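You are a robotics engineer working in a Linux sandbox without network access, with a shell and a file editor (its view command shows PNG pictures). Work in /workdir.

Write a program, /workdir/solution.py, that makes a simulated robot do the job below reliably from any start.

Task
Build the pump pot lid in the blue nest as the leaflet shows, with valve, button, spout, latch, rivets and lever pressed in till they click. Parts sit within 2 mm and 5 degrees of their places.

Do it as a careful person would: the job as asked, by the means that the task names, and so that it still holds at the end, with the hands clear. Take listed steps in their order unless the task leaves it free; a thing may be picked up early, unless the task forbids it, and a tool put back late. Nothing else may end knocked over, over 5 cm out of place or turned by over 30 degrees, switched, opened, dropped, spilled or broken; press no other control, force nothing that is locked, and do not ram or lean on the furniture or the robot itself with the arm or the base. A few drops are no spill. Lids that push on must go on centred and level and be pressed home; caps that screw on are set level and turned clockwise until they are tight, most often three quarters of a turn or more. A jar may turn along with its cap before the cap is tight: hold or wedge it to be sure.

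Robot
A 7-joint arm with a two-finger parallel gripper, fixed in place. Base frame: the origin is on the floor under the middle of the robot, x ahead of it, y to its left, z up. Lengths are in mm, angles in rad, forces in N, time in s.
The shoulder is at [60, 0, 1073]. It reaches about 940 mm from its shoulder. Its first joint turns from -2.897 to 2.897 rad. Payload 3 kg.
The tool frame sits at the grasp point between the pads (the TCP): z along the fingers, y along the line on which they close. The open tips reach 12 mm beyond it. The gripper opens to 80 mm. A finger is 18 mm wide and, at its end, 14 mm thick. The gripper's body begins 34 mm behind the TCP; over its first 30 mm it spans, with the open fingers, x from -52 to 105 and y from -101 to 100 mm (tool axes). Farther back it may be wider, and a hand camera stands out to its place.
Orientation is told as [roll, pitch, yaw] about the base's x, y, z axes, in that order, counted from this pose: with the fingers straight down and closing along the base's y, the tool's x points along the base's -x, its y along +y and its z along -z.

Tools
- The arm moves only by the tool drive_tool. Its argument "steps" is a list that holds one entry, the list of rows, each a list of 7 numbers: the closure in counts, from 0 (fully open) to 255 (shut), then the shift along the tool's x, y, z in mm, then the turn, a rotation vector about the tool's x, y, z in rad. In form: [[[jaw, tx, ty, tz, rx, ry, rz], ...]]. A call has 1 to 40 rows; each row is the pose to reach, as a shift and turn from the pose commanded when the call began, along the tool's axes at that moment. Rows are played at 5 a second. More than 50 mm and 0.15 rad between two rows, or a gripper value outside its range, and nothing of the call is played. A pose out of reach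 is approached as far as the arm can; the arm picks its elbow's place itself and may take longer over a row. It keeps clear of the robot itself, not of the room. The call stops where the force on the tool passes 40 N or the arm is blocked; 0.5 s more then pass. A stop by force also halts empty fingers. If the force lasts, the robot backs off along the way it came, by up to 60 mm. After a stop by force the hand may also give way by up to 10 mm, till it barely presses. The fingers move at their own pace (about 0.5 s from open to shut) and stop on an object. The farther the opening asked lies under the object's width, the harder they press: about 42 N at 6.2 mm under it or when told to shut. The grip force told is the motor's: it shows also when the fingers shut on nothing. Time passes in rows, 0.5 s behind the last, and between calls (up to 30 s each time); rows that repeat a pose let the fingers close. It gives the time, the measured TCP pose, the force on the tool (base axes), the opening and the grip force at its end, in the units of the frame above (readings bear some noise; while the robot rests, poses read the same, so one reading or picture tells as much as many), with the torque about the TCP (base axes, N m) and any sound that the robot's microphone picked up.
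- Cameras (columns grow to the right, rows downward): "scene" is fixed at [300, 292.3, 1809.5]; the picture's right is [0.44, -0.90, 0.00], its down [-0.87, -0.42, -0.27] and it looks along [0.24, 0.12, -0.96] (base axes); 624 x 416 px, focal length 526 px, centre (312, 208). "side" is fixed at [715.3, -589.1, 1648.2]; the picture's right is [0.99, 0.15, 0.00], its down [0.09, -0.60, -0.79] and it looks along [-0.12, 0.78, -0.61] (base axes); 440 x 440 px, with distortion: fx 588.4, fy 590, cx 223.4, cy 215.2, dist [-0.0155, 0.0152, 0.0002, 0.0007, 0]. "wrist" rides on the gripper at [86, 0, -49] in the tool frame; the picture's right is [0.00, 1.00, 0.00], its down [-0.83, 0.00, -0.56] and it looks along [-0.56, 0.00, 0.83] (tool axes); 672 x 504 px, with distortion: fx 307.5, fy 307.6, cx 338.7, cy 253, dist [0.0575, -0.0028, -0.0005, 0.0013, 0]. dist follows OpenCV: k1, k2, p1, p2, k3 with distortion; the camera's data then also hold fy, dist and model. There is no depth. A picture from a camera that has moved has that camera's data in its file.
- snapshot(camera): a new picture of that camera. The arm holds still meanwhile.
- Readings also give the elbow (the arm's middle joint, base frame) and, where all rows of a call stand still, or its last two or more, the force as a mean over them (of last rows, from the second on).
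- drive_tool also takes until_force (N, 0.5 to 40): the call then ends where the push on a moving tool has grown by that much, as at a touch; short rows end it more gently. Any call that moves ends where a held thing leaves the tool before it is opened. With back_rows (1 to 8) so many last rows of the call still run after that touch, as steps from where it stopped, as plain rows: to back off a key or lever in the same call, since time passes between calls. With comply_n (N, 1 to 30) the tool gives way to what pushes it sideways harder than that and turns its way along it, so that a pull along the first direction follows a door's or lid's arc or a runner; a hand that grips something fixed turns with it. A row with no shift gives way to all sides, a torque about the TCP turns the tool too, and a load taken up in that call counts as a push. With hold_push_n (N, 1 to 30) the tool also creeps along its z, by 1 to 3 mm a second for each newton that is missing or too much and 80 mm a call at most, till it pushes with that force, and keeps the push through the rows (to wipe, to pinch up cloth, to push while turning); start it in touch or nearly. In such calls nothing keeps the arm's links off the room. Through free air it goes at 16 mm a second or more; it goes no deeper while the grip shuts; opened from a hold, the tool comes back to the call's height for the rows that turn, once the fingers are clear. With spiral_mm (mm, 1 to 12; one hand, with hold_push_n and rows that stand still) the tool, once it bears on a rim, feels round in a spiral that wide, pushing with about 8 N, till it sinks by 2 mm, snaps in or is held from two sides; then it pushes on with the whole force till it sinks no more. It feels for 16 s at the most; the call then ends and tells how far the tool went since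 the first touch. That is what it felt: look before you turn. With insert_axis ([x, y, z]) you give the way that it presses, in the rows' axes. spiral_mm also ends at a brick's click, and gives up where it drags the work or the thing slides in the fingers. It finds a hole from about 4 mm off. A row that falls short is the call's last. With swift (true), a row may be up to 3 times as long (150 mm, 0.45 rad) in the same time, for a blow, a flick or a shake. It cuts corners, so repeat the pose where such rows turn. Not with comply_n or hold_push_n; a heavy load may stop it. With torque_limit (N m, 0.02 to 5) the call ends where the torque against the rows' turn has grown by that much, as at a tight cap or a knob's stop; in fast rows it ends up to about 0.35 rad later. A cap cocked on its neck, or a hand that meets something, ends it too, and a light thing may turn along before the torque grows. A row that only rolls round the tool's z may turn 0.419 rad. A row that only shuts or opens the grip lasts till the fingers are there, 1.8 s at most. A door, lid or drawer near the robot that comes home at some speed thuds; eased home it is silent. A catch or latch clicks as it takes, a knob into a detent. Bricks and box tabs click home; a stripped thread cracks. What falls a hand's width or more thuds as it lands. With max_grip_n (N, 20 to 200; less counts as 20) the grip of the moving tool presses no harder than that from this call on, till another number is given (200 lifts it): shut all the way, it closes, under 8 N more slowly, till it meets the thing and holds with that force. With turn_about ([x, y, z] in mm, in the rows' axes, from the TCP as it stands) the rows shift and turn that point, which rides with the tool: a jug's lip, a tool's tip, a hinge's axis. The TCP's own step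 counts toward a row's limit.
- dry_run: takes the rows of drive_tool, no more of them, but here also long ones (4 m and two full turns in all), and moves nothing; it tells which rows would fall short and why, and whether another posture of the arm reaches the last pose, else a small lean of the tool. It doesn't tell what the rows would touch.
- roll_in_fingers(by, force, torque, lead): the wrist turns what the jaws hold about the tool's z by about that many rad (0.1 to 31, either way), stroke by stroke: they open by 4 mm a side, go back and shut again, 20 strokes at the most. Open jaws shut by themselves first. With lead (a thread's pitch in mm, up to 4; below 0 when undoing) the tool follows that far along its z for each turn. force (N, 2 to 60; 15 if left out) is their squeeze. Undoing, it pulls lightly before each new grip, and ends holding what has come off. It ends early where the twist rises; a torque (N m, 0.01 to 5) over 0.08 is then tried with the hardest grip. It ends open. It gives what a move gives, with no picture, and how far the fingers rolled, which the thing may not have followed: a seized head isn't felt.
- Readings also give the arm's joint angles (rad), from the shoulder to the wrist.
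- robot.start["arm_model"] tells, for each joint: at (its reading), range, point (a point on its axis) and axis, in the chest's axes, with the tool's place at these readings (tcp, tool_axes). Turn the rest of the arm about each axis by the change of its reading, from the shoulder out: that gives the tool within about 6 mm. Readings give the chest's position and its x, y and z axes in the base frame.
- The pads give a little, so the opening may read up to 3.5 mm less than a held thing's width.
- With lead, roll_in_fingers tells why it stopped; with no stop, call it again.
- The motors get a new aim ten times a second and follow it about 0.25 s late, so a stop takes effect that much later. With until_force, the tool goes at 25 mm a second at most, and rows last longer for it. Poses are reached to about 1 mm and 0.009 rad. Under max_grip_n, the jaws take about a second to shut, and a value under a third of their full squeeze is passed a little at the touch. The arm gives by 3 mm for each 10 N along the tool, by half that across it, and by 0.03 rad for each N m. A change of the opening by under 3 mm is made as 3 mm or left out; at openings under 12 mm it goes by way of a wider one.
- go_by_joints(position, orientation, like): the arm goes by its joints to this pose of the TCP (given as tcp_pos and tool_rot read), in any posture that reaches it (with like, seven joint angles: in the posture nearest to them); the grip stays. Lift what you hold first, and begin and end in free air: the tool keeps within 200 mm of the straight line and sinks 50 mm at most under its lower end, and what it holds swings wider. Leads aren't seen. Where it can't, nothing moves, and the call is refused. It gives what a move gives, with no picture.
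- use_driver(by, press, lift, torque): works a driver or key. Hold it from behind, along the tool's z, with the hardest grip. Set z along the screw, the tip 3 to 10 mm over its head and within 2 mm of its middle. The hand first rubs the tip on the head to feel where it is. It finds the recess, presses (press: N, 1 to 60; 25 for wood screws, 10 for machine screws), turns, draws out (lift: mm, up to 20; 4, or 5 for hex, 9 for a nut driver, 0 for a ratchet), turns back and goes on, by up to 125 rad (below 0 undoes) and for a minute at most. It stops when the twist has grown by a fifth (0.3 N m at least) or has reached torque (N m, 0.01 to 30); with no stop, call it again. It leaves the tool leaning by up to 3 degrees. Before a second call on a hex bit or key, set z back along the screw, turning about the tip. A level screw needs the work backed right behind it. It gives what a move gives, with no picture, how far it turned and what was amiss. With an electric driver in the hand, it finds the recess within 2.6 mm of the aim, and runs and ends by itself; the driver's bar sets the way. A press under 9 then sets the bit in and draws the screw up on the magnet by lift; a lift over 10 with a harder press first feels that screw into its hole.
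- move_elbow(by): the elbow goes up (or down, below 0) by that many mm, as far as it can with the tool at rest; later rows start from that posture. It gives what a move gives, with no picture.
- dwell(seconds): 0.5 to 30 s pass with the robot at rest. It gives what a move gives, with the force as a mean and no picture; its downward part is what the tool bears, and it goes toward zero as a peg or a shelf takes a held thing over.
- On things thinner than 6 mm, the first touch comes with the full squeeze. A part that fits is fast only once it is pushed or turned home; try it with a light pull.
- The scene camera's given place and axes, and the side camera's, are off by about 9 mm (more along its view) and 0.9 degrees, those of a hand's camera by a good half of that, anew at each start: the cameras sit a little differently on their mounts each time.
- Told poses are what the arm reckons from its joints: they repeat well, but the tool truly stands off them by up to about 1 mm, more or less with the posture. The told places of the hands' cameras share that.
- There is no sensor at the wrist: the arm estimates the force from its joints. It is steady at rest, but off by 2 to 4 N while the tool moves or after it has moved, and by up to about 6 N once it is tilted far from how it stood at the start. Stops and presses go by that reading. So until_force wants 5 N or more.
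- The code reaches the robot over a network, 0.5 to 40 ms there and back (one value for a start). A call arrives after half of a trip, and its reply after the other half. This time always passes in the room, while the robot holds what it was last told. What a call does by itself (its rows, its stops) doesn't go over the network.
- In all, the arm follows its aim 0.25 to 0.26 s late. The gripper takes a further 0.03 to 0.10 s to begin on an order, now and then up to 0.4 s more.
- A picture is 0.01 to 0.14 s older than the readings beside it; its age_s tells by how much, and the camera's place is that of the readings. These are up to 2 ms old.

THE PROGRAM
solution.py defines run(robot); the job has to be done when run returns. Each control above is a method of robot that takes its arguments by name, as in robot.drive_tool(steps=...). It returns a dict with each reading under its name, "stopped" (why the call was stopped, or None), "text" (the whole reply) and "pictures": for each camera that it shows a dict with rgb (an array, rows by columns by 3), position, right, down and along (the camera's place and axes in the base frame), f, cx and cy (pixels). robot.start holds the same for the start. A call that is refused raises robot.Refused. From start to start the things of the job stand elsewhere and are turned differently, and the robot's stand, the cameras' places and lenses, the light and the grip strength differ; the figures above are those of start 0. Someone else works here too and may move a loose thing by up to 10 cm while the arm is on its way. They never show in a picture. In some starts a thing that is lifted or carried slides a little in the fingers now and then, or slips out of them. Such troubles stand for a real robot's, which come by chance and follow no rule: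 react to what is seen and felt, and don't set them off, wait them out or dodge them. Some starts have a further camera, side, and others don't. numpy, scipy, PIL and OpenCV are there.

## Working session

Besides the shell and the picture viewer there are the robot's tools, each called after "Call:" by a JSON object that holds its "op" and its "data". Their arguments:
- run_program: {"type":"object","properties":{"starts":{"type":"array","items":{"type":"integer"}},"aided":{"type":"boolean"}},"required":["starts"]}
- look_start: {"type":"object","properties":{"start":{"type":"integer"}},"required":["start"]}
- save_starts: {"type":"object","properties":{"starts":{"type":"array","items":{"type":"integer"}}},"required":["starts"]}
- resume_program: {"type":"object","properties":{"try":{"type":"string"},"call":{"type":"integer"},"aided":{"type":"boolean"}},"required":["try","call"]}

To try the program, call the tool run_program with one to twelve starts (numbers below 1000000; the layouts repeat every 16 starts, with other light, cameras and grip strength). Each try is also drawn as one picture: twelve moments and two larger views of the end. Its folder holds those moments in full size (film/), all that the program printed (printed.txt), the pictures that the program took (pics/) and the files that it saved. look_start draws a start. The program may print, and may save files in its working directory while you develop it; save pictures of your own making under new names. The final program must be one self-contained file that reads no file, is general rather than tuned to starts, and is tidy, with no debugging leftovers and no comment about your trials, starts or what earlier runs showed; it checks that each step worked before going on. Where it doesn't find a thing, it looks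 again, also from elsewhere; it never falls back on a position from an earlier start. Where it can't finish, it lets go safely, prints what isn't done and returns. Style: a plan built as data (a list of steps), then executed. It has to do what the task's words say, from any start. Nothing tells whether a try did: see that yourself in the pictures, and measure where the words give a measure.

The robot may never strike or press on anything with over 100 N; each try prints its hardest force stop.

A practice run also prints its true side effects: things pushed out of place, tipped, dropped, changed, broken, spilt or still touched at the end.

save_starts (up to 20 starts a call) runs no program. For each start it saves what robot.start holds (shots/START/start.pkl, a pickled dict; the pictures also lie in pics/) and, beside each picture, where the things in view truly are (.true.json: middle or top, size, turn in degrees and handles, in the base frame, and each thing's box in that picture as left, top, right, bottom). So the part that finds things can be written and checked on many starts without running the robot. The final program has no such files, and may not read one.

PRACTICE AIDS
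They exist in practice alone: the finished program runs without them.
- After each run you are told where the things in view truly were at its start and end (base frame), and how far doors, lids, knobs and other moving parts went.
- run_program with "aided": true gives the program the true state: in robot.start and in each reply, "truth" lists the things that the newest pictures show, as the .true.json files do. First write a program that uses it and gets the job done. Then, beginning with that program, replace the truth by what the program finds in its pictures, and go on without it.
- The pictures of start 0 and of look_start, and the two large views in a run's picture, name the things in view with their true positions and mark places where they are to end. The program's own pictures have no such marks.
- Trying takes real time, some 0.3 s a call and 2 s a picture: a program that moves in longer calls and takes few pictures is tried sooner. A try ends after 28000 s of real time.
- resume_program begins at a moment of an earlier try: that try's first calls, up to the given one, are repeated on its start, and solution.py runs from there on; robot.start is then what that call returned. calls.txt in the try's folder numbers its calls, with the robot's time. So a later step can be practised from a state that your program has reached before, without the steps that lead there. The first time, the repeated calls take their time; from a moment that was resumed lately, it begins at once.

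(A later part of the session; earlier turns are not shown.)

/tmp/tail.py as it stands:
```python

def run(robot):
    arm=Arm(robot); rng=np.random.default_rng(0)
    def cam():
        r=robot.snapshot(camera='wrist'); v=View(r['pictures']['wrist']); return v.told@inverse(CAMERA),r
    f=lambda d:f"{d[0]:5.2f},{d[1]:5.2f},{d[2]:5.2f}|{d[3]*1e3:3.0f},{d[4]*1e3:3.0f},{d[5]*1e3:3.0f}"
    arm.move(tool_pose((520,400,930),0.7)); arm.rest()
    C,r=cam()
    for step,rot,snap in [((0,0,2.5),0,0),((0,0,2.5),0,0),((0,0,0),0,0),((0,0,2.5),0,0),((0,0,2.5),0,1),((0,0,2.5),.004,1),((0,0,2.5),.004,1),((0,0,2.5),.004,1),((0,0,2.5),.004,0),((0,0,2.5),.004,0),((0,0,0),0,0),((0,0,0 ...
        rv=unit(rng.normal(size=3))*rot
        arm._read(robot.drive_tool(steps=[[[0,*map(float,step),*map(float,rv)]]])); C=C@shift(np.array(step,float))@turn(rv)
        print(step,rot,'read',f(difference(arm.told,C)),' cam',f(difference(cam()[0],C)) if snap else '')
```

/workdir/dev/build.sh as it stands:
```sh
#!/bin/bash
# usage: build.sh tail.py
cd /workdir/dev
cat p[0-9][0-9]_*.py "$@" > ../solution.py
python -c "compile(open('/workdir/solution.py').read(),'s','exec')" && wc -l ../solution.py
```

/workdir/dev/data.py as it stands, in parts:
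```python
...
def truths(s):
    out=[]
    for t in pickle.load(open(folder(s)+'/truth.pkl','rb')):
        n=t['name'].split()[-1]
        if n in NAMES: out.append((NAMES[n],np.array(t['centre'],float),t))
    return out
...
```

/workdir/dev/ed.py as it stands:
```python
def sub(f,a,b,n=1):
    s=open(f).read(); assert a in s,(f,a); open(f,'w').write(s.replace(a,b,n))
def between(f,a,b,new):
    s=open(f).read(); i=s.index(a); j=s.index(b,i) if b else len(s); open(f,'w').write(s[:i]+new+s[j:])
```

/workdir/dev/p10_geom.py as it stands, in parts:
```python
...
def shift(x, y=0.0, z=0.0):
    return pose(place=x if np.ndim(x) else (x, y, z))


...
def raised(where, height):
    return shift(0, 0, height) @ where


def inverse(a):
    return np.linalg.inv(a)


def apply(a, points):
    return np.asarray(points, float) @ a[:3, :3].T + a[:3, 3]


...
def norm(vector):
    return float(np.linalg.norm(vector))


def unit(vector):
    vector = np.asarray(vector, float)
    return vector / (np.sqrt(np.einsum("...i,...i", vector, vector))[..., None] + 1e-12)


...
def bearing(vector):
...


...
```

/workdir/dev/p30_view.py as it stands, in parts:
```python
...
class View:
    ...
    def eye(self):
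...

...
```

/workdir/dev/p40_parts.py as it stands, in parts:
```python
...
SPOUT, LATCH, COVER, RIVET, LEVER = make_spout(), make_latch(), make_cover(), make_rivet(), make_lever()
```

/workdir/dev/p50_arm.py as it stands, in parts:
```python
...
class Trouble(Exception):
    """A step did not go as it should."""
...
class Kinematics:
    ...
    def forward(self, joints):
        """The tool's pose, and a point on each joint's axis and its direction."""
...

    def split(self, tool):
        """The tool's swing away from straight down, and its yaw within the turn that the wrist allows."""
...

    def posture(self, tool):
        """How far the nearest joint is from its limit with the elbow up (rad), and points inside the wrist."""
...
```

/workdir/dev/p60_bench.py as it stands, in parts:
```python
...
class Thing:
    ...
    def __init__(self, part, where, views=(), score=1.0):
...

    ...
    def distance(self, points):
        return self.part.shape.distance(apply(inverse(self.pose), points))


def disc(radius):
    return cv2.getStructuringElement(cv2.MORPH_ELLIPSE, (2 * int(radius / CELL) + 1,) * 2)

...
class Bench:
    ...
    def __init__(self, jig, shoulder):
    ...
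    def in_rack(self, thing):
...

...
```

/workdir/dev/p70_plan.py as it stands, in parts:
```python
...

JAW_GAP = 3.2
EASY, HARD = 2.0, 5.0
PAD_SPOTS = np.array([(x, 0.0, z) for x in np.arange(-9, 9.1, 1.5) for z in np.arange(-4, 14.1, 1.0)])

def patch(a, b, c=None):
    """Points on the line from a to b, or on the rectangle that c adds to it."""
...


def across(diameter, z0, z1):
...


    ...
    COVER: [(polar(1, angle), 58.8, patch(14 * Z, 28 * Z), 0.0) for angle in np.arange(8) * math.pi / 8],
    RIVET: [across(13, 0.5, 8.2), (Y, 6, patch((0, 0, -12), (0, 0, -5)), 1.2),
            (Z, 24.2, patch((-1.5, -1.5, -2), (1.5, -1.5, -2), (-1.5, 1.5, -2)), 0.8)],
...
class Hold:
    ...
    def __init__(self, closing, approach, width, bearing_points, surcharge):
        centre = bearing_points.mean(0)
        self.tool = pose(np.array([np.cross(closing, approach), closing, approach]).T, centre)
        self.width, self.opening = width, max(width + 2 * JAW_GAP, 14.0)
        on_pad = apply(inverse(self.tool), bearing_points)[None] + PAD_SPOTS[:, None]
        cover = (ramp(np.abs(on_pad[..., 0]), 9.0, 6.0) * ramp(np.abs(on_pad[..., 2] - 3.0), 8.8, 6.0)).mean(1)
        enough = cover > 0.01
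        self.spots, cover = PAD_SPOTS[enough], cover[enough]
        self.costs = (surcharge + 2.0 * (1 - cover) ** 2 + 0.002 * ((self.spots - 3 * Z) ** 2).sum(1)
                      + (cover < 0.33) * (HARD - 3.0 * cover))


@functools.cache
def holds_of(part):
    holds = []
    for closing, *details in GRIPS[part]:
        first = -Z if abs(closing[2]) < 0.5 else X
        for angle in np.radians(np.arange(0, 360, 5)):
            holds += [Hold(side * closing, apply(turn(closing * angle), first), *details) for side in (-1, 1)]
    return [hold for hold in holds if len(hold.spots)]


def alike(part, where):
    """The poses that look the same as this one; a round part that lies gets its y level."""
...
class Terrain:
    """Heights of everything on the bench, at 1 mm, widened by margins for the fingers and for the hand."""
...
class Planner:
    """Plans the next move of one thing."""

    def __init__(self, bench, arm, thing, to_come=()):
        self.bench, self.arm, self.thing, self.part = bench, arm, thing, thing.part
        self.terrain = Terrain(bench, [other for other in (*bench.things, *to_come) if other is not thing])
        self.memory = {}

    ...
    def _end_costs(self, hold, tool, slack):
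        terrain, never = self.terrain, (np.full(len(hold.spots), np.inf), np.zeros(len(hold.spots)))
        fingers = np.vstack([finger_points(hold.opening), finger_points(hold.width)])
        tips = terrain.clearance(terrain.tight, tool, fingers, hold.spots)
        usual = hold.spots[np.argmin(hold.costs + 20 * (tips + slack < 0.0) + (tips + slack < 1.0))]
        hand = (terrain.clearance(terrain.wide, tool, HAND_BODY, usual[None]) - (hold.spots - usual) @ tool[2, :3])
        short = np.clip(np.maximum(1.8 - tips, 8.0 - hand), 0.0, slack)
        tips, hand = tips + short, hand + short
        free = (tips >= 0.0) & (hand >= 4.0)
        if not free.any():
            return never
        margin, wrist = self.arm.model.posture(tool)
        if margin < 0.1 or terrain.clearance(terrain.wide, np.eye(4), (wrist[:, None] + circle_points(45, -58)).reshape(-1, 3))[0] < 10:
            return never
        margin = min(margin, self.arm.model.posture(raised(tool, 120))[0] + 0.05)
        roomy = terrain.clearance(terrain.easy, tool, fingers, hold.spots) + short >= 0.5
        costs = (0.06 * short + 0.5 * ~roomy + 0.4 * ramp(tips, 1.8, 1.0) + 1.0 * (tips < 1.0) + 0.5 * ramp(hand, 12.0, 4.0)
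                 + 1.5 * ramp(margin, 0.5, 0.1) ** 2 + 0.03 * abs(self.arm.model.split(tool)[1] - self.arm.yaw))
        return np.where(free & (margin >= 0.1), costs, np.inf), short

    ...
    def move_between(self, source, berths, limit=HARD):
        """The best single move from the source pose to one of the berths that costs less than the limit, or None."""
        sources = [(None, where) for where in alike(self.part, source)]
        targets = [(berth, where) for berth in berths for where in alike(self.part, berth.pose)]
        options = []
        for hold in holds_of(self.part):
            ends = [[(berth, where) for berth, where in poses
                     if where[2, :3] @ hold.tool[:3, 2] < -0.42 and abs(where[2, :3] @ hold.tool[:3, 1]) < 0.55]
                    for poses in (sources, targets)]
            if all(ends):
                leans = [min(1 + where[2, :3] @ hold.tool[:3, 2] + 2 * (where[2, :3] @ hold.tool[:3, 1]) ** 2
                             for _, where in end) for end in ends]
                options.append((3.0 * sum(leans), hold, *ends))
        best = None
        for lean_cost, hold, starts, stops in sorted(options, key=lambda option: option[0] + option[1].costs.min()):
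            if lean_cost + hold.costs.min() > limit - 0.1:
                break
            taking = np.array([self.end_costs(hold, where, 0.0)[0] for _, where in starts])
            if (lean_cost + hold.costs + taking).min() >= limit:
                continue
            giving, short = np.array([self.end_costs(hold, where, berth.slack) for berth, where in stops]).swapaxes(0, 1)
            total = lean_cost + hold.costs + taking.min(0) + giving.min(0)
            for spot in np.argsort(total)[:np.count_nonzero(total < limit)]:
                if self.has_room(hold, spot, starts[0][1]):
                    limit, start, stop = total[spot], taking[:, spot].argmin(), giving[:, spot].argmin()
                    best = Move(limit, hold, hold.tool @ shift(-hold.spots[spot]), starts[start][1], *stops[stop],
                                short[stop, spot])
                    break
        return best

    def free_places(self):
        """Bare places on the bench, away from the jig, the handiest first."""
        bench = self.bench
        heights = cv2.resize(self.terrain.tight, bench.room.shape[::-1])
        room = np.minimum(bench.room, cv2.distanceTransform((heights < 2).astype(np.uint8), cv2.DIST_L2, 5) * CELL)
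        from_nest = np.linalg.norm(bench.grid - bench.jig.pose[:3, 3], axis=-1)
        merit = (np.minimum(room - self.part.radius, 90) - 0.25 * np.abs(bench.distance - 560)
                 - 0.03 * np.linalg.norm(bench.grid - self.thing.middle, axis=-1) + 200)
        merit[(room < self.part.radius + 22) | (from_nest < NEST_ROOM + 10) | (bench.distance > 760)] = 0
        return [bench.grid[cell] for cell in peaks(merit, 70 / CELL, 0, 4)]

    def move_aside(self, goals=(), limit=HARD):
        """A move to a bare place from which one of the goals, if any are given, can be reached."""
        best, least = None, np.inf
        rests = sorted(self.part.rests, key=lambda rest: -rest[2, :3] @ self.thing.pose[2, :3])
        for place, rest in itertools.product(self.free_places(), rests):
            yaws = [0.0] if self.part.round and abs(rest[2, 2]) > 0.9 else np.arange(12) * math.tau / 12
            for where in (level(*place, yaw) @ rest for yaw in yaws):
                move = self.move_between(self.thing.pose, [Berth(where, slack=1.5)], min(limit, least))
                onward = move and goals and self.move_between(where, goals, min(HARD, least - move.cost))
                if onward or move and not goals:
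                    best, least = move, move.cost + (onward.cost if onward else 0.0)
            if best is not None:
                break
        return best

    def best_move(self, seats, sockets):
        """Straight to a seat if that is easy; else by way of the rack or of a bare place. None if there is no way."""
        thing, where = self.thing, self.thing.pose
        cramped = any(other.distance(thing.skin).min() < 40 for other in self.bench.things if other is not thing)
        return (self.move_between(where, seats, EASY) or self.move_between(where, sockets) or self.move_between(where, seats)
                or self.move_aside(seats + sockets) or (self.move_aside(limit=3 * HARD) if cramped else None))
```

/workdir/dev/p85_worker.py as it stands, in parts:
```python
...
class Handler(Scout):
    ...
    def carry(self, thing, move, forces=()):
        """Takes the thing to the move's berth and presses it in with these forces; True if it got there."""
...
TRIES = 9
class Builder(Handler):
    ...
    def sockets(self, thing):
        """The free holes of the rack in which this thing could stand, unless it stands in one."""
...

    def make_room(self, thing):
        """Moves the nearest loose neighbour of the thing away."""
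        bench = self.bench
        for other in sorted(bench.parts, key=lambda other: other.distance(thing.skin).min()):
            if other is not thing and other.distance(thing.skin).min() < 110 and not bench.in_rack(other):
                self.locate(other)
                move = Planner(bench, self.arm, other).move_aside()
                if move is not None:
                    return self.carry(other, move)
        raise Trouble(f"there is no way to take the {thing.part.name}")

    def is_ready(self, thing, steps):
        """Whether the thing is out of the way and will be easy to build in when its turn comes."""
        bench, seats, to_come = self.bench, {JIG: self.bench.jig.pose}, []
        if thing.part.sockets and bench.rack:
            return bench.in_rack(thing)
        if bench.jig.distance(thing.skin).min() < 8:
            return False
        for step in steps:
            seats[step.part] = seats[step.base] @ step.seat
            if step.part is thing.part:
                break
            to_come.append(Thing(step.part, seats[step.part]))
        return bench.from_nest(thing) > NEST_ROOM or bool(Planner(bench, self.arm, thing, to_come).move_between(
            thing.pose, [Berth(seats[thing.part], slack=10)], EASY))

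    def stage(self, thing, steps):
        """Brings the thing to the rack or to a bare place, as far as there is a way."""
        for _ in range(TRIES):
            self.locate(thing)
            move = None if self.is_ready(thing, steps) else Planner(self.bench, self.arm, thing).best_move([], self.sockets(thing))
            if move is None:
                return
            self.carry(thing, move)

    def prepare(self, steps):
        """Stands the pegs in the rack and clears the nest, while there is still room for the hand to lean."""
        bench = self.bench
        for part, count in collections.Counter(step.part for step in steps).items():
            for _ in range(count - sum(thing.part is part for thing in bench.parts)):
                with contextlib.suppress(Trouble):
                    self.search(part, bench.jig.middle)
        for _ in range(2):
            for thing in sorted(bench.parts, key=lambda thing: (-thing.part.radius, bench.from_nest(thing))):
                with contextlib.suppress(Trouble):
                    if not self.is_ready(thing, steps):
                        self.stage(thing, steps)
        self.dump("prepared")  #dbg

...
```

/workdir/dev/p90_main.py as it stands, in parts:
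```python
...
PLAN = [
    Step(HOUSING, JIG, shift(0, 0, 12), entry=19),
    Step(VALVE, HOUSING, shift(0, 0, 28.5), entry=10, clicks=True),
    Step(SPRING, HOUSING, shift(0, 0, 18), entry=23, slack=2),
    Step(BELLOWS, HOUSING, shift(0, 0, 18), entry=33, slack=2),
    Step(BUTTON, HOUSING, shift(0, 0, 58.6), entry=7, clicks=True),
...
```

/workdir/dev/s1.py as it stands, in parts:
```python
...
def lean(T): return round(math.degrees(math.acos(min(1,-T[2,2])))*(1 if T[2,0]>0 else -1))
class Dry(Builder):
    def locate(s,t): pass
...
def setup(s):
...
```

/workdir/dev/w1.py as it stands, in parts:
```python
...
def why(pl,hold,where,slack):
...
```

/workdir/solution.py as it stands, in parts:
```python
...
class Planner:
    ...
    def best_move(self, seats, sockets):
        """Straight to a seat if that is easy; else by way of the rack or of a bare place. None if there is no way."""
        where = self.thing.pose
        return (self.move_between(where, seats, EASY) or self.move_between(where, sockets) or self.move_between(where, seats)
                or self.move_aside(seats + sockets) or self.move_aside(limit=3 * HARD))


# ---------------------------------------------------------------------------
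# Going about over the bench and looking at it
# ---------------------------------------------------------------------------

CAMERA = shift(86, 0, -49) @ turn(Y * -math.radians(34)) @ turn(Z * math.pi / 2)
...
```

```bash
cd /workdir/dev; export OMP_NUM_THREADS=1; cat > e.py <<'E'
from ed import *
sub('p70_plan.py','(Y, 6, patch((0, 0, -12), (0, 0, -5)), 1.2)','(Y, 6, patch((0, 0, -12.5), (0, 0, -8)), 1.2)')
sub('p70_plan.py','self.width, self.opening = width, max(width + 2 * JAW_GAP, 14.0)','self.width, self.opening = width, {3: 14.0, 6: 10.5}.get(width, width + 2 * JAW_GAP)')
sub('p70_plan.py','''    def __init__(self, bench, arm, thing, to_come=()):
        self.bench, self.arm, self.thing, self.part = bench, arm, thing, thing.part
        self.terrain = Terrain(bench, [other for other in (*bench.things, *to_come) if other is not thing])
''','''    def __init__(self, bench, arm, thing, to_come=(), without=()):
        self.bench, self.arm, self.thing, self.part = bench, arm, thing, thing.part
        self.others = [other for other in (*bench.things, *to_come) if other not in (thing, *without)]
        self.terrain = Terrain(bench, self.others)
''')
sub('p70_plan.py','''        thing, where = self.thing, self.thing.pose
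        cramped = any(other.distance(thing.skin).min() < 40 for other in self.bench.things if other is not thing)
''','''        where, cramped = self.thing.pose, min(map(self.thing.gap_to, self.others)) < 40
''')
sub('p60_bench.py','''        return self.part.shape.distance(apply(inverse(self.pose), points))
''','''        return self.part.shape.distance(apply(inverse(self.pose), points))

    def gap_to(self, other):
        return float(other.distance(self.skin).min())
''')
sub('p70_plan.py','''    def free_places(self):
        """Bare places on the bench, away from the jig, the handiest first."""''','''    def free_places(self, shunned):
        """Bare places on the bench, away from the jig and from the shunned things, the handiest first."""''')
sub('p70_plan.py','''(bench.distance > 760)] = 0
''','''(bench.distance > 760)] = 0
        for other in shunned:
            merit[np.linalg.norm(bench.grid - other.middle, axis=-1) < self.part.radius + HAND_ROOM] = 0
''')
sub('p70_plan.py','def move_aside(self, goals=(), limit=HARD):','def move_aside(self, goals=(), limit=HARD, shunned=()):')
sub('p70_plan.py','self.free_places(), rests','self.free_places(shunned), rests')
sub('p70_plan.py','JAW_GAP = 3.2\n','JAW_GAP = 3.2\nHAND_ROOM = 125\n')
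between('p85_worker.py','    def make_room','    def is_ready','''    def next_move(self, thing, seats):
        """The thing's next move toward a seat or the rack, once the neighbours that hinder the hand are moved away."""
        bench = self.bench
        for _ in range(TRIES):
            self.locate(thing)
            near = sorted((other for other in bench.parts if other is not thing and thing.gap_to(other) < HAND_ROOM
                           and not bench.in_rack(other)), key=thing.gap_to)
            moves = (Planner(bench, self.arm, thing, without=near[:count]).best_move(seats, self.sockets(thing))
                     for count in range(len(near) + 1))
            count, move = next(((count, move) for count, move in enumerate(moves) if move), (0, None))
            if count == 0:
                break
            self.locate(near[count - 1])
            move = Planner(bench, self.arm, near[count - 1]).move_aside(shunned=[thing])
            if move is None:
                break
            self.carry(near[count - 1], move)
        if count or move is None:
            raise Trouble(f"there is no way to take the {thing.part.name}")
        return move

''')
between('p85_worker.py','        for _ in range(TRIES):\n            self.locate(thing)\n            move = None if','    def prepare','''        for _ in range(TRIES):
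            if self.is_ready(thing, steps):
                return
            self.carry(thing, self.next_move(thing, []))

''')
sub('p85_worker.py','''                    if not self.is_ready(thing, steps):
                        self.stage(thing, steps)''','''                    self.stage(thing, steps)''')
sub('p85_worker.py','''            self.locate(thing)
            move = Planner(bench, self.arm, thing).best_move([seat], self.sockets(thing))
            if move is None:
                self.make_room(thing)
            elif move.berth is not seat:''','''            move = self.next_move(thing, [seat])
            if move.berth is not seat:''')
sub('p85_worker.py','bench.jig.distance(thing.skin).min() < 8','thing.gap_to(bench.jig) < 8')
E
python3 e.py; sed -n '/def is_ready/,/def settle_lid/p' p85_worker.py;  python3 s1.py 10 14 7 2
```

```text
    def is_ready(self, thing, steps):
        """Whether the thing is out of the way and will be easy to build in when its turn comes."""
        bench, seats, to_come = self.bench, {JIG: self.bench.jig.pose}, []
        if thing.part.sockets and bench.rack:
            return bench.in_rack(thing)
        if thing.gap_to(bench.jig) < 8:
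            return False
        for step in steps:
            seats[step.part] = seats[step.base] @ step.seat
            if step.part is thing.part:
                break
            to_come.append(Thing(step.part, seats[step.part]))
        return bench.from_nest(thing) > NEST_ROOM or bool(Planner(bench, self.arm, thing, to_come).move_between(
            thing.pose, [Berth(seats[thing.part], slack=10)], EASY))

    def stage(self, thing, steps):
        """Brings the thing to the rack or to a bare place, as far as there is a way."""
        for _ in range(TRIES):
            if self.is_ready(thing, steps):
                return
            self.carry(thing, self.next_move(thing, []))

    def prepare(self, steps):
        """Stands the pegs in the rack and clears the nest, while there is still room for the hand to lean."""
        bench = self.bench
        for part, count in collections.Counter(step.part for step in steps).items():
            for _ in range(count - sum(thing.part is part for thing in bench.parts)):
                with contextlib.suppress(Trouble):
                    self.search(part, bench.jig.middle)
        for _ in range(2):
            for thing in sorted(bench.parts, key=lambda thing: (-thing.part.radius, bench.from_nest(thing))):
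                with contextlib.suppress(Trouble):
                    self.stage(thing, steps)
        self.dump("prepared")  #dbg

    def settle_lid(self):
10 covA0.1 butA0.5 spoA0.2 spoR2.7(-25,65) latA1.2 latR4.0(40,-50) rivA1.3 rivR3.5(-25,65) rivA0.3 rivR3.9(-25,65) || FAIL there is no way to take the rivet 62s
14 belA1.3 spoA1.1 spoR2.7(-25,65) latA0.3 latR3.0(50,-40) rivA2.1 rivR3.6(45,-45) rivA3.6 rivR3.6(45,-45) rivA0.6 rivR3.6(45,-45) || cov:1.4(-30,-30) 83s
7 spoA1.3 spoR2.7(-25,65) latR2.6(-25,65) rivA1.3 rivR3.6(45,-45) rivA0.2 rivR3.6(45,-45) butA0.2 rivA1.2 rivR3.6(-25,65) || 81s
2 spoA0.3 spoR2.8(45,-45) latA8.4 latA0.2 latR2.5(45,-45) rivR3.9(-25,65) rivA0.1 rivR3.5(45,-45) || rivA1.7 rivR3.5(45,-45) 64s
```

```bash
cd /workdir/dev; export OMP_NUM_THREADS=1; cat > e.py <<'E'
from ed import *
between('p85_worker.py','    def next_move','    def is_ready','''    def next_move(self, thing, seats):
        """What to move next, and how: the thing toward a seat or the rack, or first a neighbour that hinders the hand."""
        bench = self.bench
        near = sorted((other for other in bench.parts if other is not thing and thing.gap_to(other) < HAND_ROOM
                       and not bench.in_rack(other)), key=thing.gap_to)
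        for count, mover in enumerate([thing, *near]):
            move = Planner(bench, self.arm, thing, without=near[:count]).best_move(seats, self.sockets(thing))
            if move and mover is not thing:
                self.locate(mover)
                move = Planner(bench, self.arm, mover).move_aside(shunned=[thing])
            if move:
                return mover, move
        raise Trouble(f"there is no way to take the {thing.part.name}")

''')
sub('p85_worker.py','''            if self.is_ready(thing, steps):
                return
            self.carry(thing, self.next_move(thing, []))
''','''            self.locate(thing)
            if self.is_ready(thing, steps):
                return
            self.carry(*self.next_move(thing, []))
''')
sub('p85_worker.py','''                    self.stage(thing, steps)''','''                    if not self.is_ready(thing, steps):
                        self.stage(thing, steps)''')
sub('p85_worker.py','''            move = self.next_move(thing, [seat])
            if move.berth is not seat:
                self.carry(thing, move)''','''            self.locate(thing)
            mover, move = self.next_move(thing, [seat])
            if move.berth is not seat:
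                self.carry(mover, move)''')
E
python3 e.py; cat > w2.py <<'E'
from w1 import *
for s,k in ((10,2),(2,0)):
    w,b=setup(s)
    t=[t for t in b.parts if t.part is RIVET][k]
    near=[o for o in b.parts if o is not t and t.gap_to(o)<HAND_ROOM]; print([(o.part.name,round(t.gap_to(o))) for o in near])
    for wo in ([],near):
        pl=Planner(b,w.arm,t,without=wo); m=pl.move_aside(limit=15); print(m and m.cost)
    for h in holds_of(RIVET):
        T=alike(RIVET,t.pose)[0]@h.tool
        if lean(T) in (0,15,-15) and abs(T[2,1])<.1: print(why(pl,h,alike(RIVET,t.pose)[0],0))
    for o in near: print(o.part.name,Planner(b,w.arm,o).free_places([t]))
E
python3 w2.py
```

```text
[('housing', 60), ('bellows', 105), ('button', 112)]
1.283389122517388
1.283389122517388
lean 15 w13 cost 1.4 hc 0.5 tips 3.3 hand 4 margin 0.53 wrist 124
lean -15 w13 cost 1.5 hc 0.5 tips 3.3 hand 4 margin 0.53 wrist 124
lean 0 w13 cost 1.5 hc 0.5 tips 5.0 hand 5 margin 0.71 wrist 131
lean 0 w13 cost 1.6 hc 0.5 tips 5.0 hand 5 margin 0.71 wrist 131
lean -15 w13 cost 6.2 hc 5.3 tips 2.5 hand 5 margin 0.72 wrist 125
lean 15 w13 cost 6.3 hc 5.3 tips 2.5 hand 5 margin 0.76 wrist 125
lean 15 w6 cost inf hc 1.2 tips -12.1 hand 2 margin 0.45 wrist 103
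lean -15 w6 cost inf hc 1.2 tips -12.1 hand 2 margin 0.45 wrist 103
lean 0 w6 cost inf hc 1.2 tips -10.0 hand -2 margin 0.68 wrist 109
lean 0 w6 cost inf hc 1.2 tips -10.0 hand -2 margin 0.68 wrist 109
lean -15 w6 cost inf hc 1.2 tips -11.1 hand -7 margin 0.74 wrist 125
lean 15 w6 cost inf hc 1.2 tips -11.1 hand -7 margin 0.74 wrist 125
lean 0 w24.2 cost inf hc 0.8 tips -10.0 hand 20 margin -0.05 wrist 131
lean 0 w24.2 cost inf hc 0.8 tips -10.0 hand 7 margin 0.70 wrist 131
lean -15 w24.2 cost inf hc 0.8 tips -12.1 hand 24 margin 0.04 wrist 153
lean 15 w24.2 cost inf hc 0.8 tips -12.1 hand 24 margin 0.31 wrist 153
lean 15 w24.2 cost inf hc 0.8 tips -12.1 hand 13 margin -0.32 wrist 72
lean -15 w24.2 cost inf hc 0.8 tips -12.1 hand -20 margin 0.78 wrist 72
housing []
bellows [array([299.89945737, 587.65293972, 750.1433242 ]), array([243.37213094, 630.1342458 , 750.1433242 ]), array([321.04743425, 520.45723247, 750.1433242 ]), array([365.18838427, 465.61357712, 750.1433242 ])]
button [array([358.12761714, 476.22703874, 750.1433242 ]), array([418.17331356, 416.06463901, 750.1433242 ]), array([303.36977305, 520.47439472, 750.1433242 ]), array([208.02710589, 640.77516703, 750.1433242 ])]
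[('cover', 89)]
0.06575566849521286
0.06575566849521286
lean 15 w13 cost 0.2 hc 0.1 tips 0.3 hand 13 margin 0.71 wrist 78
lean -15 w13 cost 0.9 hc 0.4 tips 3.0 hand 4 margin 0.71 wrist 78
lean 0 w13 cost 0.1 hc 0.0 tips 0.4 hand 26 margin 0.56 wrist 112
lean 0 w13 cost 0.1 hc 0.0 tips 0.4 hand 26 margin 0.56 wrist 112
lean -15 w13 cost inf hc 0.1 tips 0.3 hand 32 margin -1.00 wrist -82
lean 15 w13 cost inf hc 0.1 tips 0.3 hand 42 margin -1.00 wrist -82
lean 15 w6 cost 1.4 hc 1.2 tips 0.0 hand 12 margin 0.75 wrist 78
lean -15 w6 cost 2.1 hc 1.6 tips 2.9 hand 4 margin 0.75 wrist 78
lean 0 w6 cost 1.3 hc 1.2 tips 0.4 hand 17 margin 0.66 wrist 111
lean 0 w6 cost 1.3 hc 1.2 tips 0.4 hand 17 margin 0.66 wrist 111
lean -15 w6 cost inf hc 1.2 tips 0.3 hand 32 margin -0.08 wrist 146
lean 15 w6 cost inf hc 1.2 tips 0.1 hand 41 margin -1.00 wrist -82
lean 0 w24.2 cost inf hc 0.8 tips -14.6 hand 14 margin 0.61 wrist 111
lean 0 w24.2 cost inf hc 0.8 tips -14.6 hand 14 margin 0.18 wrist 111
lean -15 w24.2 cost 8.6 hc 7.7 tips 0.8 hand 13 margin 0.66 wrist 128
lean 15 w24.2 cost 8.6 hc 7.7 tips 0.8 hand 13 margin 0.47 wrist 128
lean 15 w24.2 cost 8.6 hc 7.7 tips 0.8 hand 13 margin 0.43 wrist 102
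lean -15 w24.2 cost inf hc 7.7 tips 0.8 hand 13 margin -0.01 wrist 102
cover [array([182.8621609 , 738.50355251, 748.94973573]), array([426.97142872, 654.10470558, 748.94973573]), array([193.60028629, 667.81272805, 748.94973573]), array([113.88319497, 757.82070187, 748.94973573])]
```

```bash
cd /workdir/dev; export OMP_NUM_THREADS=1; cat > w2.py <<'E'
from w1 import *
for s in (10,):
    w,b=setup(s); w.prepare(PLAN); print(w.txt)
    for t in b.parts: print(t.part.name,apply(inverse(b.rack.pose),t.middle).round(0),end='; ')
    t=[t for t in b.parts if t.part is RIVET and not b.in_rack(t)][0]
    pl=Planner(b,w.arm,t)
    for be in w.sockets(t):
      print((inverse(b.rack.pose)@be.pose)[:3,3])
      for where in alike(RIVET,be.pose):
        for h in holds_of(RIVET):
          T=where@h.tool
          if h.width==13 and lean(T) in (45,-45,65) and abs(T[2,1])<.1 and h.tool[1,1]>0 and h.tool[0,2]>0: print(round(math.degrees(bearing(-(inverse(b.rack.pose)@T)[:3,2]))),why(pl,h,where,7))
E
python3 w2.py
```

```text
['covA0.1', 'butA0.5', 'spoA0.2', 'spoR2.7(-25,65)', 'latA1.2', 'latR4.0(40,-50)', 'rivA1.3', 'rivR3.5(-25,65)', 'rivA0.3', 'rivR3.9(-25,65)', '||']
cover [-72. 130.  14.]; housing [-469.  110.   29.]; bellows [-412.   -6.   20.]; button [-285.  -65.   15.]; latch [17. 16. 34.]; lever [-33.  17.  33.]; valve [-77.  18.  32.]; spring [-600.  -54.   16.]; spout [71. -5. 24.]; rivet [-162.  265.    7.]; rivet [  3. -22.  28.]; rivet [-77. -22.  28.]; [-37.  -22.   30.2]
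180 lean -45 w13 cost inf hc 0.9 tips -6.4 hand 4 margin -0.35 wrist 135
-160 lean -45 w13 cost inf hc 0.0 tips -6.3 hand 1 margin -0.35 wrist 135
-140 lean -45 w13 cost inf hc 0.0 tips -6.6 hand 1 margin -0.42 wrist 140
-120 lean -45 w13 cost inf hc 0.0 tips -6.6 hand 1 margin -0.61 wrist 156
-100 lean -45 w13 cost inf hc 0.0 tips -6.6 hand 1 margin -0.12 wrist 60
-80 lean -45 w13 cost 0.5 hc 0.0 tips -6.6 hand 1 margin 0.51 wrist 152
-60 lean -45 w13 cost 0.6 hc 0.0 tips -6.6 hand 1 margin 0.97 wrist 139
-40 lean -45 w13 cost 0.6 hc 0.0 tips -6.7 hand 1 margin 1.02 wrist 135
-20 lean -45 w13 cost inf hc 0.0 tips -16.1 hand -31 margin 1.03 wrist 135
0 lean -45 w13 cost inf hc 0.0 tips -18.7 hand -43 margin 0.94 wrist 140
20 lean -45 w13 cost inf hc 0.0 tips -11.0 hand -43 margin 0.84 wrist 118
40 lean -45 w13 cost inf hc 0.0 tips -8.4 hand -31 margin 0.73 wrist 117
60 lean -45 w13 cost inf hc 0.0 tips -8.4 hand -20 margin 0.55 wrist 131
80 lean -45 w13 cost 1.3 hc 0.3 tips -0.6 hand -3 margin 0.49 wrist 132
100 lean -45 w13 cost inf hc 0.0 tips -8.4 hand -22 margin 0.26 wrist 140
120 lean -45 w13 cost inf hc 0.0 tips -8.4 hand -20 margin 0.07 wrist 110
140 lean -45 w13 cost inf hc 0.0 tips -8.4 hand -20 margin -0.49 wrist 138
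160 lean -45 w13 cost inf hc 0.2 tips -6.5 hand 6 margin -0.40 wrist 139
```

```bash
cd /workdir/dev; export OMP_NUM_THREADS=1; cat > w2.py <<'E'
from w1 import *
w,b=setup(10)
t=[t for t in b.parts if t.part is RIVET][0]; print(t.middle,norm((t.middle-w.arm.model.shoulder)[:2]))
pl=Planner(b,w.arm,t,without=b.parts)
for h in holds_of(RIVET):
    T=alike(RIVET,t.pose)[0]@h.tool
    if abs(lean(T)) in (0,15,30,45) and abs(T[2,1])<.1 and h.width>10: print(why(pl,h,alike(RIVET,t.pose)[0],0))
for t in b.parts:
    print(t.part.name,norm((t.middle-w.arm.model.shoulder)[:2]).__round__())
E
python3 w2.py
```

```text
[678.64982494 621.97689073 756.97945744] 877.4001389563839
lean 45 w13 cost inf hc 0.1 tips 0.1 hand 9 margin -1.00 wrist -51
lean -45 w13 cost inf hc 0.0 tips -5.9 hand -30 margin -1.00 wrist -51
lean 30 w13 cost inf hc 0.1 tips 0.4 hand 17 margin -1.00 wrist -51
lean -30 w13 cost inf hc 0.1 tips 0.4 hand 4 margin -1.00 wrist -51
lean 15 w13 cost inf hc 0.1 tips 1.2 hand 4 margin -1.00 wrist -51
lean -15 w13 cost inf hc 0.1 tips 1.2 hand 4 margin -1.00 wrist -51
lean 0 w13 cost inf hc 0.0 tips -2.2 hand -22 margin -1.00 wrist -51
lean 0 w13 cost inf hc 0.0 tips -2.2 hand -22 margin -1.00 wrist -51
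lean -15 w13 cost inf hc 0.0 tips -4.1 hand -54 margin -1.00 wrist -51
lean 15 w13 cost inf hc 0.0 tips -4.1 hand -45 margin -1.00 wrist -51
lean -30 w13 cost inf hc 0.0 tips -5.4 hand -107 margin -1.00 wrist -51
lean 30 w13 cost inf hc 0.0 tips -5.4 hand -70 margin -1.00 wrist -51
lean -45 w13 cost inf hc 0.0 tips -5.9 hand -151 margin -1.00 wrist -51
lean 45 w13 cost inf hc 0.0 tips -5.9 hand -99 margin -1.00 wrist -51
lean 0 w24.2 cost inf hc 0.8 tips -2.3 hand -21 margin -1.00 wrist -51
lean 0 w24.2 cost inf hc 0.8 tips -2.3 hand -21 margin -1.00 wrist -51
lean -15 w24.2 cost inf hc 1.2 tips 1.3 hand 5 margin -1.00 wrist -51
lean 15 w24.2 cost inf hc 1.2 tips 1.3 hand 5 margin -1.00 wrist -51
lean -30 w24.2 cost inf hc 0.9 tips 0.3 hand 5 margin -1.00 wrist -51
lean 30 w24.2 cost inf hc 0.9 tips 0.3 hand 13 margin -1.00 wrist -51
lean -45 w24.2 cost inf hc 0.8 tips -6.0 hand -29 margin -1.00 wrist -51
lean 45 w24.2 cost inf hc 0.9 tips 0.0 hand 9 margin -1.00 wrist -51
lean 45 w24.2 cost inf hc 0.8 tips -6.0 hand -91 margin -1.00 wrist -51
lean -45 w24.2 cost inf hc 0.8 tips -6.0 hand -138 margin -1.00 wrist -51
lean 30 w24.2 cost inf hc 0.8 tips -5.6 hand -69 margin -1.00 wrist -51
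lean -30 w24.2 cost inf hc 0.8 tips -5.6 hand -92 margin -1.00 wrist -51
lean 15 w24.2 cost inf hc 0.8 tips -4.3 hand -45 margin -1.00 wrist -51
lean -15 w24.2 cost inf hc 0.8 tips -4.3 hand -45 margin -1.00 wrist -51
cover 720
housing 787
bellows 658
button 833
latch 830
lever 641
valve 636
spring 712
spout 754
rivet 877
rivet 514
rivet 739
```

```bash
cd /workdir/dev; export OMP_NUM_THREADS=1; cat > w2.py <<'E'
from w1 import *
w,b=setup(10)
t=[t for t in b.parts if t.part is RIVET][0]; m=w.arm.model
print([c for p,c,x in truths(10) if p is RIVET], m.low,m.high)
def ik(tool):
    heading = bearing(tool[:3, 3] - m.shoulder)
    joints = np.array([heading, 0.4, 0.0, 2.0, 0.0, 0.8, heading - m.split(tool)[1]])
    for it in range(300):
        reached, points, axes = m.forward(joints)
        error = np.r_[(tool[:3, 3] - reached[:3, 3]) / 300, cv2.Rodrigues(tool[:3, :3] @ reached[:3, :3].T)[0][:, 0]]
        if norm(error) < 0.003: break
        free = [0, 1, 3, 4, 5, 6]
        slopes = np.c_[np.cross(axes, reached[:3, 3] - points) / 300, axes].T[:, free]
        step = np.linalg.solve(slopes.T @ slopes + 0.002 * np.eye(6), slopes.T @ error)
        joints[free] += step * min(1.0, 0.5 / norm(step))
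    return it,round(norm(error),4),joints.round(2),round(norm(points[5]-m.shoulder))
for h in holds_of(RIVET):
    T=alike(RIVET,t.pose)[0]@h.tool
    if lean(T) in (35,45,50,55) and abs(T[2,1])<.1 and h.width>10:
        d=unit((T[:3,3]-m.shoulder)[:2]); off=math.degrees(math.acos(d@unit(T[:2,2])))
        if off<90: print(lean(T),h.width,round(off),ik(T),ik(raised(T,10)))
E
python3 w2.py
```

```text
[array([456., 624., 756.]), array([450., 335., 756.]), array([679., 622., 756.])] [-2.86234 -1.72788 -2.86234  0.10472 -2.86234 -0.57596 -3.64774] [2.86234 1.72788 2.86234 3.03687 2.86234 3.12414 2.07694]
55 13 40 (299, 0.0165, array([ 0.84,  1.66,  0.  ,  0.36, -1.14,  0.66, -1.61]), 719) (299, 0.0057, array([ 0.84,  1.61,  0.  ,  0.42, -1.15,  0.66, -1.59]), 719)
50 13 40 (299, 0.0235, array([ 0.83,  1.55,  0.  ,  0.52, -1.06,  0.63, -1.65]), 718) (299, 0.0111, array([ 0.84,  1.59,  0.  ,  0.43, -1.01,  0.66, -1.71]), 719)
45 13 40 (299, 0.0381, array([ 0.84,  1.65,  0.  ,  0.33, -0.83,  0.7 , -1.87]), 718) (299, 0.0225, array([ 0.83,  1.52,  0.  ,  0.53, -0.89,  0.65, -1.79]), 718)
35 13 40 (299, 0.0636, array([ 0.82,  1.41,  0.  ,  0.71, -0.66,  0.64, -1.96]), 718) (299, 0.0519, array([ 0.82,  1.38,  0.  ,  0.75, -0.67,  0.63, -1.95]), 719)
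35 24.2 50 (299, 0.0863, array([0.73, 1.41, 0.  , 0.69, 0.68, 0.77, 1.78]), 717) (299, 0.0795, array([0.72, 1.4 , 0.  , 0.68, 0.67, 0.78, 1.79]), 716)
45 24.2 50 (299, 0.0577, array([0.7 , 1.76, 0.  , 0.13, 0.79, 0.91, 1.79]), 719) (299, 0.0484, array([0.7 , 1.74, 0.  , 0.14, 0.8 , 0.91, 1.79]), 719)
50 24.2 50 (299, 0.077, array([0.7 , 1.62, 0.  , 0.37, 0.98, 0.84, 1.6 ]), 713) (299, 0.0594, array([0.69, 1.62, 0.  , 0.36, 0.97, 0.85, 1.62]), 715)
55 24.2 50 (299, 0.0465, array([0.68, 1.78, 0.  , 0.13, 1.04, 0.88, 1.61]), 719) (299, 0.0379, array([0.7 , 1.46, 0.  , 0.65, 1.2 , 0.79, 1.38]), 718)
```

```bash
cd /workdir/dev; export OMP_NUM_THREADS=1; cat > e.py <<'E'
from ed import *
between('p70_plan.py','    RIVET: [across','    LEVER:','''    RIVET: [across(13, 0.5, 8.2), (Y, 6, patch((0, 0, -12.5), (0, 0, -8)), 1.2),
            (Z, 24.2, patch((-1.5, -1.5, -2), (1.5, -1.5, -2), (-1.5, 1.5, -2)), 0.8),
            *((unit(Y + skew * Z), 15.4, patch((0, 0, 1.5), (0, 0, 7)), HARD) for skew in (-0.55, 0.55))],
''')
sub('p70_plan.py','first = -Z if abs(closing[2]) < 0.5 else X','first = X if closing[2] else -Z')
between('p70_plan.py','        where, cramped =',None,'''        where = self.thing.pose
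        move = (self.move_between(where, seats, EASY) or self.move_between(where, sockets) or self.move_between(where, seats)
                or self.move_aside(seats + sockets))
        if move is None:
            move = self.move_aside(limit=3 * HARD)
            if move and move.cost < HARD and min(map(self.thing.gap_to, self.others)) > 40:
                return None
        return move
''')
E
python3 e.py; python3 s1.py 10 2
```

```text
10 covA0.1 butA0.5 spoA0.2 spoR2.7(-25,65) latA1.2 latR4.0(40,-50) rivA1.3 rivR3.5(-25,65) rivA0.3 rivR3.9(-25,65) || FAIL there is no way to take the rivet 56s
2 spoA0.3 spoR2.8(45,-45) latA8.4 latA0.2 latR2.5(45,-45) rivA6.7 rivR3.5(-25,65) rivR4.3(-25,65) rivA0.1 rivR3.5(45,-45) || 40s
```

```bash
cd /workdir/dev; export OMP_NUM_THREADS=1; sed -i 's/if lean(T) in (35,45,50,55) and abs(T\[2,1\])<.1 and h.width>10:/if lean(T) in (35,40,45,50,55) and abs(T[2,1])<.1 and h.width==15.4:/; s/if off<90: print(\(.*\))$/if off<30: print(\1,why(Planner(b,w.arm,t),h,alike(RIVET,t.pose)[0],0))/' w2.py; python3 w2.py
```

```text
[array([456., 624., 756.]), array([450., 335., 756.]), array([679., 622., 756.])] [-2.86234 -1.72788 -2.86234  0.10472 -2.86234 -0.57596 -3.64774] [2.86234 1.72788 2.86234 3.03687 2.86234 3.12414 2.07694]
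55 15.4 11 (9, 0.0026, array([ 0.72,  1.58,  0.  ,  0.55, -1.15,  0.11, -1.92]), 719) (9, 0.0012, array([ 0.71,  1.53,  0.  ,  0.61, -1.21,  0.11, -1.86]), 718) lean 55 w15.4 cost inf hc 5.0 tips -5.7 hand -35 margin 0.00 wrist -45
50 15.4 11 (8, 0.0012, array([ 0.73,  1.53,  0.  ,  0.65, -0.87,  0.14, -2.18]), 717) (8, 0.0006, array([ 0.73,  1.48,  0.  ,  0.7 , -0.91,  0.13, -2.15]), 714) lean 50 w15.4 cost inf hc 5.0 tips -5.9 hand -29 margin 0.10 wrist -51
45 15.4 11 (7, 0.0009, array([ 0.75,  1.5 ,  0.  ,  0.69, -0.61,  0.2 , -2.43]), 715) (7, 0.0004, array([ 0.75,  1.46,  0.  ,  0.75, -0.63,  0.19, -2.41]), 712) lean 45 w15.4 cost inf hc 5.0 tips -5.9 hand -23 margin 0.14 wrist -12
40 15.4 11 (6, 0.0019, array([ 0.77,  1.5 ,  0.  ,  0.67, -0.4 ,  0.3 , -2.62]), 716) (6, 0.0009, array([ 0.77,  1.45,  0.  ,  0.73, -0.42,  0.29, -2.61]), 713) lean 40 w15.4 cost inf hc 5.0 tips -5.9 hand -17 margin 0.12 wrist -13
35 15.4 11 (7, 0.0025, array([ 0.79,  1.56,  0.  ,  0.52, -0.25,  0.47, -2.76]), 719) (6, 0.0016, array([ 0.79,  1.48,  0.  ,  0.63, -0.27,  0.43, -2.74]), 717) lean 35 w15.4 cost inf hc 5.0 tips -5.7 hand -11 margin -0.03 wrist 8
```

```bash
cd /workdir/dev; export OMP_NUM_THREADS=1; cat > e.py <<'E'
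from ed import *
sub('p70_plan.py','''*((unit(Y + skew * Z), 15.4, patch((0, 0, 1.5), (0, 0, 7)), HARD) for skew in (-0.55, 0.55))],''',
'''*((unit(Y + skew * Z), 15.3, patch((0, 0, 3), (0, 0, 5.5)), HARD) for skew in (-1.2, -0.8, -0.45, 0.45, 0.8, 1.2))],''')
sub('p70_plan.py','        for hold in holds_of(self.part):\n','        for hold in (hold for hold in holds_of(self.part) if hold.least < limit):\n')
sub('p70_plan.py','''(HARD - 3.0 * cover))
''','''(HARD - 3.0 * cover))
        self.least = self.costs.min(initial=np.inf)
''')
sub('p70_plan.py','option[0] + option[1].costs.min()','option[0] + option[1].least')
sub('p70_plan.py','lean_cost + hold.costs.min() > limit','lean_cost + hold.least > limit')
sub('p70_plan.py','    return [hold for hold in holds if len(hold.spots)]','    return holds')
E
python3 e.py; sed -i 's/h.width==15.4/h.width==15.3/; s/if off<30/if off<8/; s/Planner(b,w.arm,t),h/Planner(b,w.arm,t,without=b.parts),h/' w2.py; python3 w2.py | cut -c1-250; python3 s1.py 10
```

```text
[array([456., 624., 756.]), array([450., 335., 756.]), array([679., 622., 756.])] [-2.86234 -1.72788 -2.86234  0.10472 -2.86234 -0.57596 -3.64774] [2.86234 1.72788 2.86234 3.03687 2.86234 3.12414 2.07694]
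55 15.3 1 (128, 0.003, array([ 0.74,  1.61,  0.  ,  0.62, -0.4 , -0.06, -2.76]), 717) (299, 0.0121, array([ 0.82,  1.52,  0.  ,  0.78,  0.29, -0.12, -3.4 ]), 711) lean 55 w15.3 cost inf hc 5.0 tips -5.7 hand -9 margin -1.00 wrist -51
50 15.3 1 (7, 0.0019, array([ 0.77,  1.53,  0.  ,  0.74, -0.17,  0.  , -2.98]), 713) (7, 0.0025, array([ 0.76,  1.48,  0.  ,  0.8 , -0.19, -0.01, -2.96]), 710) lean 50 w15.3 cost inf hc 5.1 tips 1.3 hand 4 margin 0.19 wrist -42
45 15.3 1 (6, 0.0007, array([ 0.78,  1.49,  0.  ,  0.75, -0.09,  0.11, -3.05]), 712) (6, 0.0003, array([ 0.78,  1.45,  0.  ,  0.81, -0.09,  0.1 , -3.04]), 709) lean 45 w15.3 cost inf hc 5.1 tips 0.1 hand 9 margin 0.20 wrist -19
40 15.3 1 (6, 0.0007, array([ 0.78,  1.49,  0.  ,  0.71, -0.05,  0.24, -3.08]), 714) (5, 0.003, array([ 0.78,  1.44,  0.  ,  0.78, -0.05,  0.22, -3.08]), 711) lean 40 w15.3 cost inf hc 5.1 tips 0.1 hand 15 margin 0.16 wrist 1
35 15.3 1 (6, 0.0022, array([ 0.78,  1.53,  0.  ,  0.59, -0.03,  0.41, -3.1 ]), 718) (6, 0.0008, array([ 0.78,  1.47,  0.  ,  0.67, -0.03,  0.39, -3.1 ]), 716) lean 35 w15.3 cost inf hc 5.1 tips 0.1 hand 21 margin 0.04 wrist 19
10 covA0.1 butA0.5 spoA0.2 spoR2.7(-25,65) latA1.2 latR4.0(40,-50) rivA1.3 rivR3.5(-25,65) rivA0.3 rivR3.9(-25,65) || FAIL there is no way to take the rivet 59s
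```

```bash
cd /workdir/dev; export OMP_NUM_THREADS=1; cat > e.py <<'E'
from ed import *
sub('p70_plan.py','''        margin, wrist = self.arm.model.posture(tool)
''','''        tool = tool @ shift(-usual)
        margin, wrist = self.arm.model.posture(tool)
''')
E
python3 e.py; python3 s1.py 10 13
```

```text
10 covA0.1 butA0.5 spoA0.2 spoR2.7(-25,65) latA1.1 latR4.0(40,-50) rivA0.8 rivR3.5(-25,65) rivA7.5 rivA0.3 rivR4.0(-25,65) rivA0.3 rivR4.9(-30,60) || 63s
13 latR2.6(45,-45) rivA1.0 rivR3.5(45,-45) rivA1.0 rivR3.5(45,-45) rivA0.1 rivR3.5(45,-45) || FAIL there is no way to take the spout 60s
```

```bash
cd /workdir/dev; ./build.sh
```

```text
1996 ../solution.py
```

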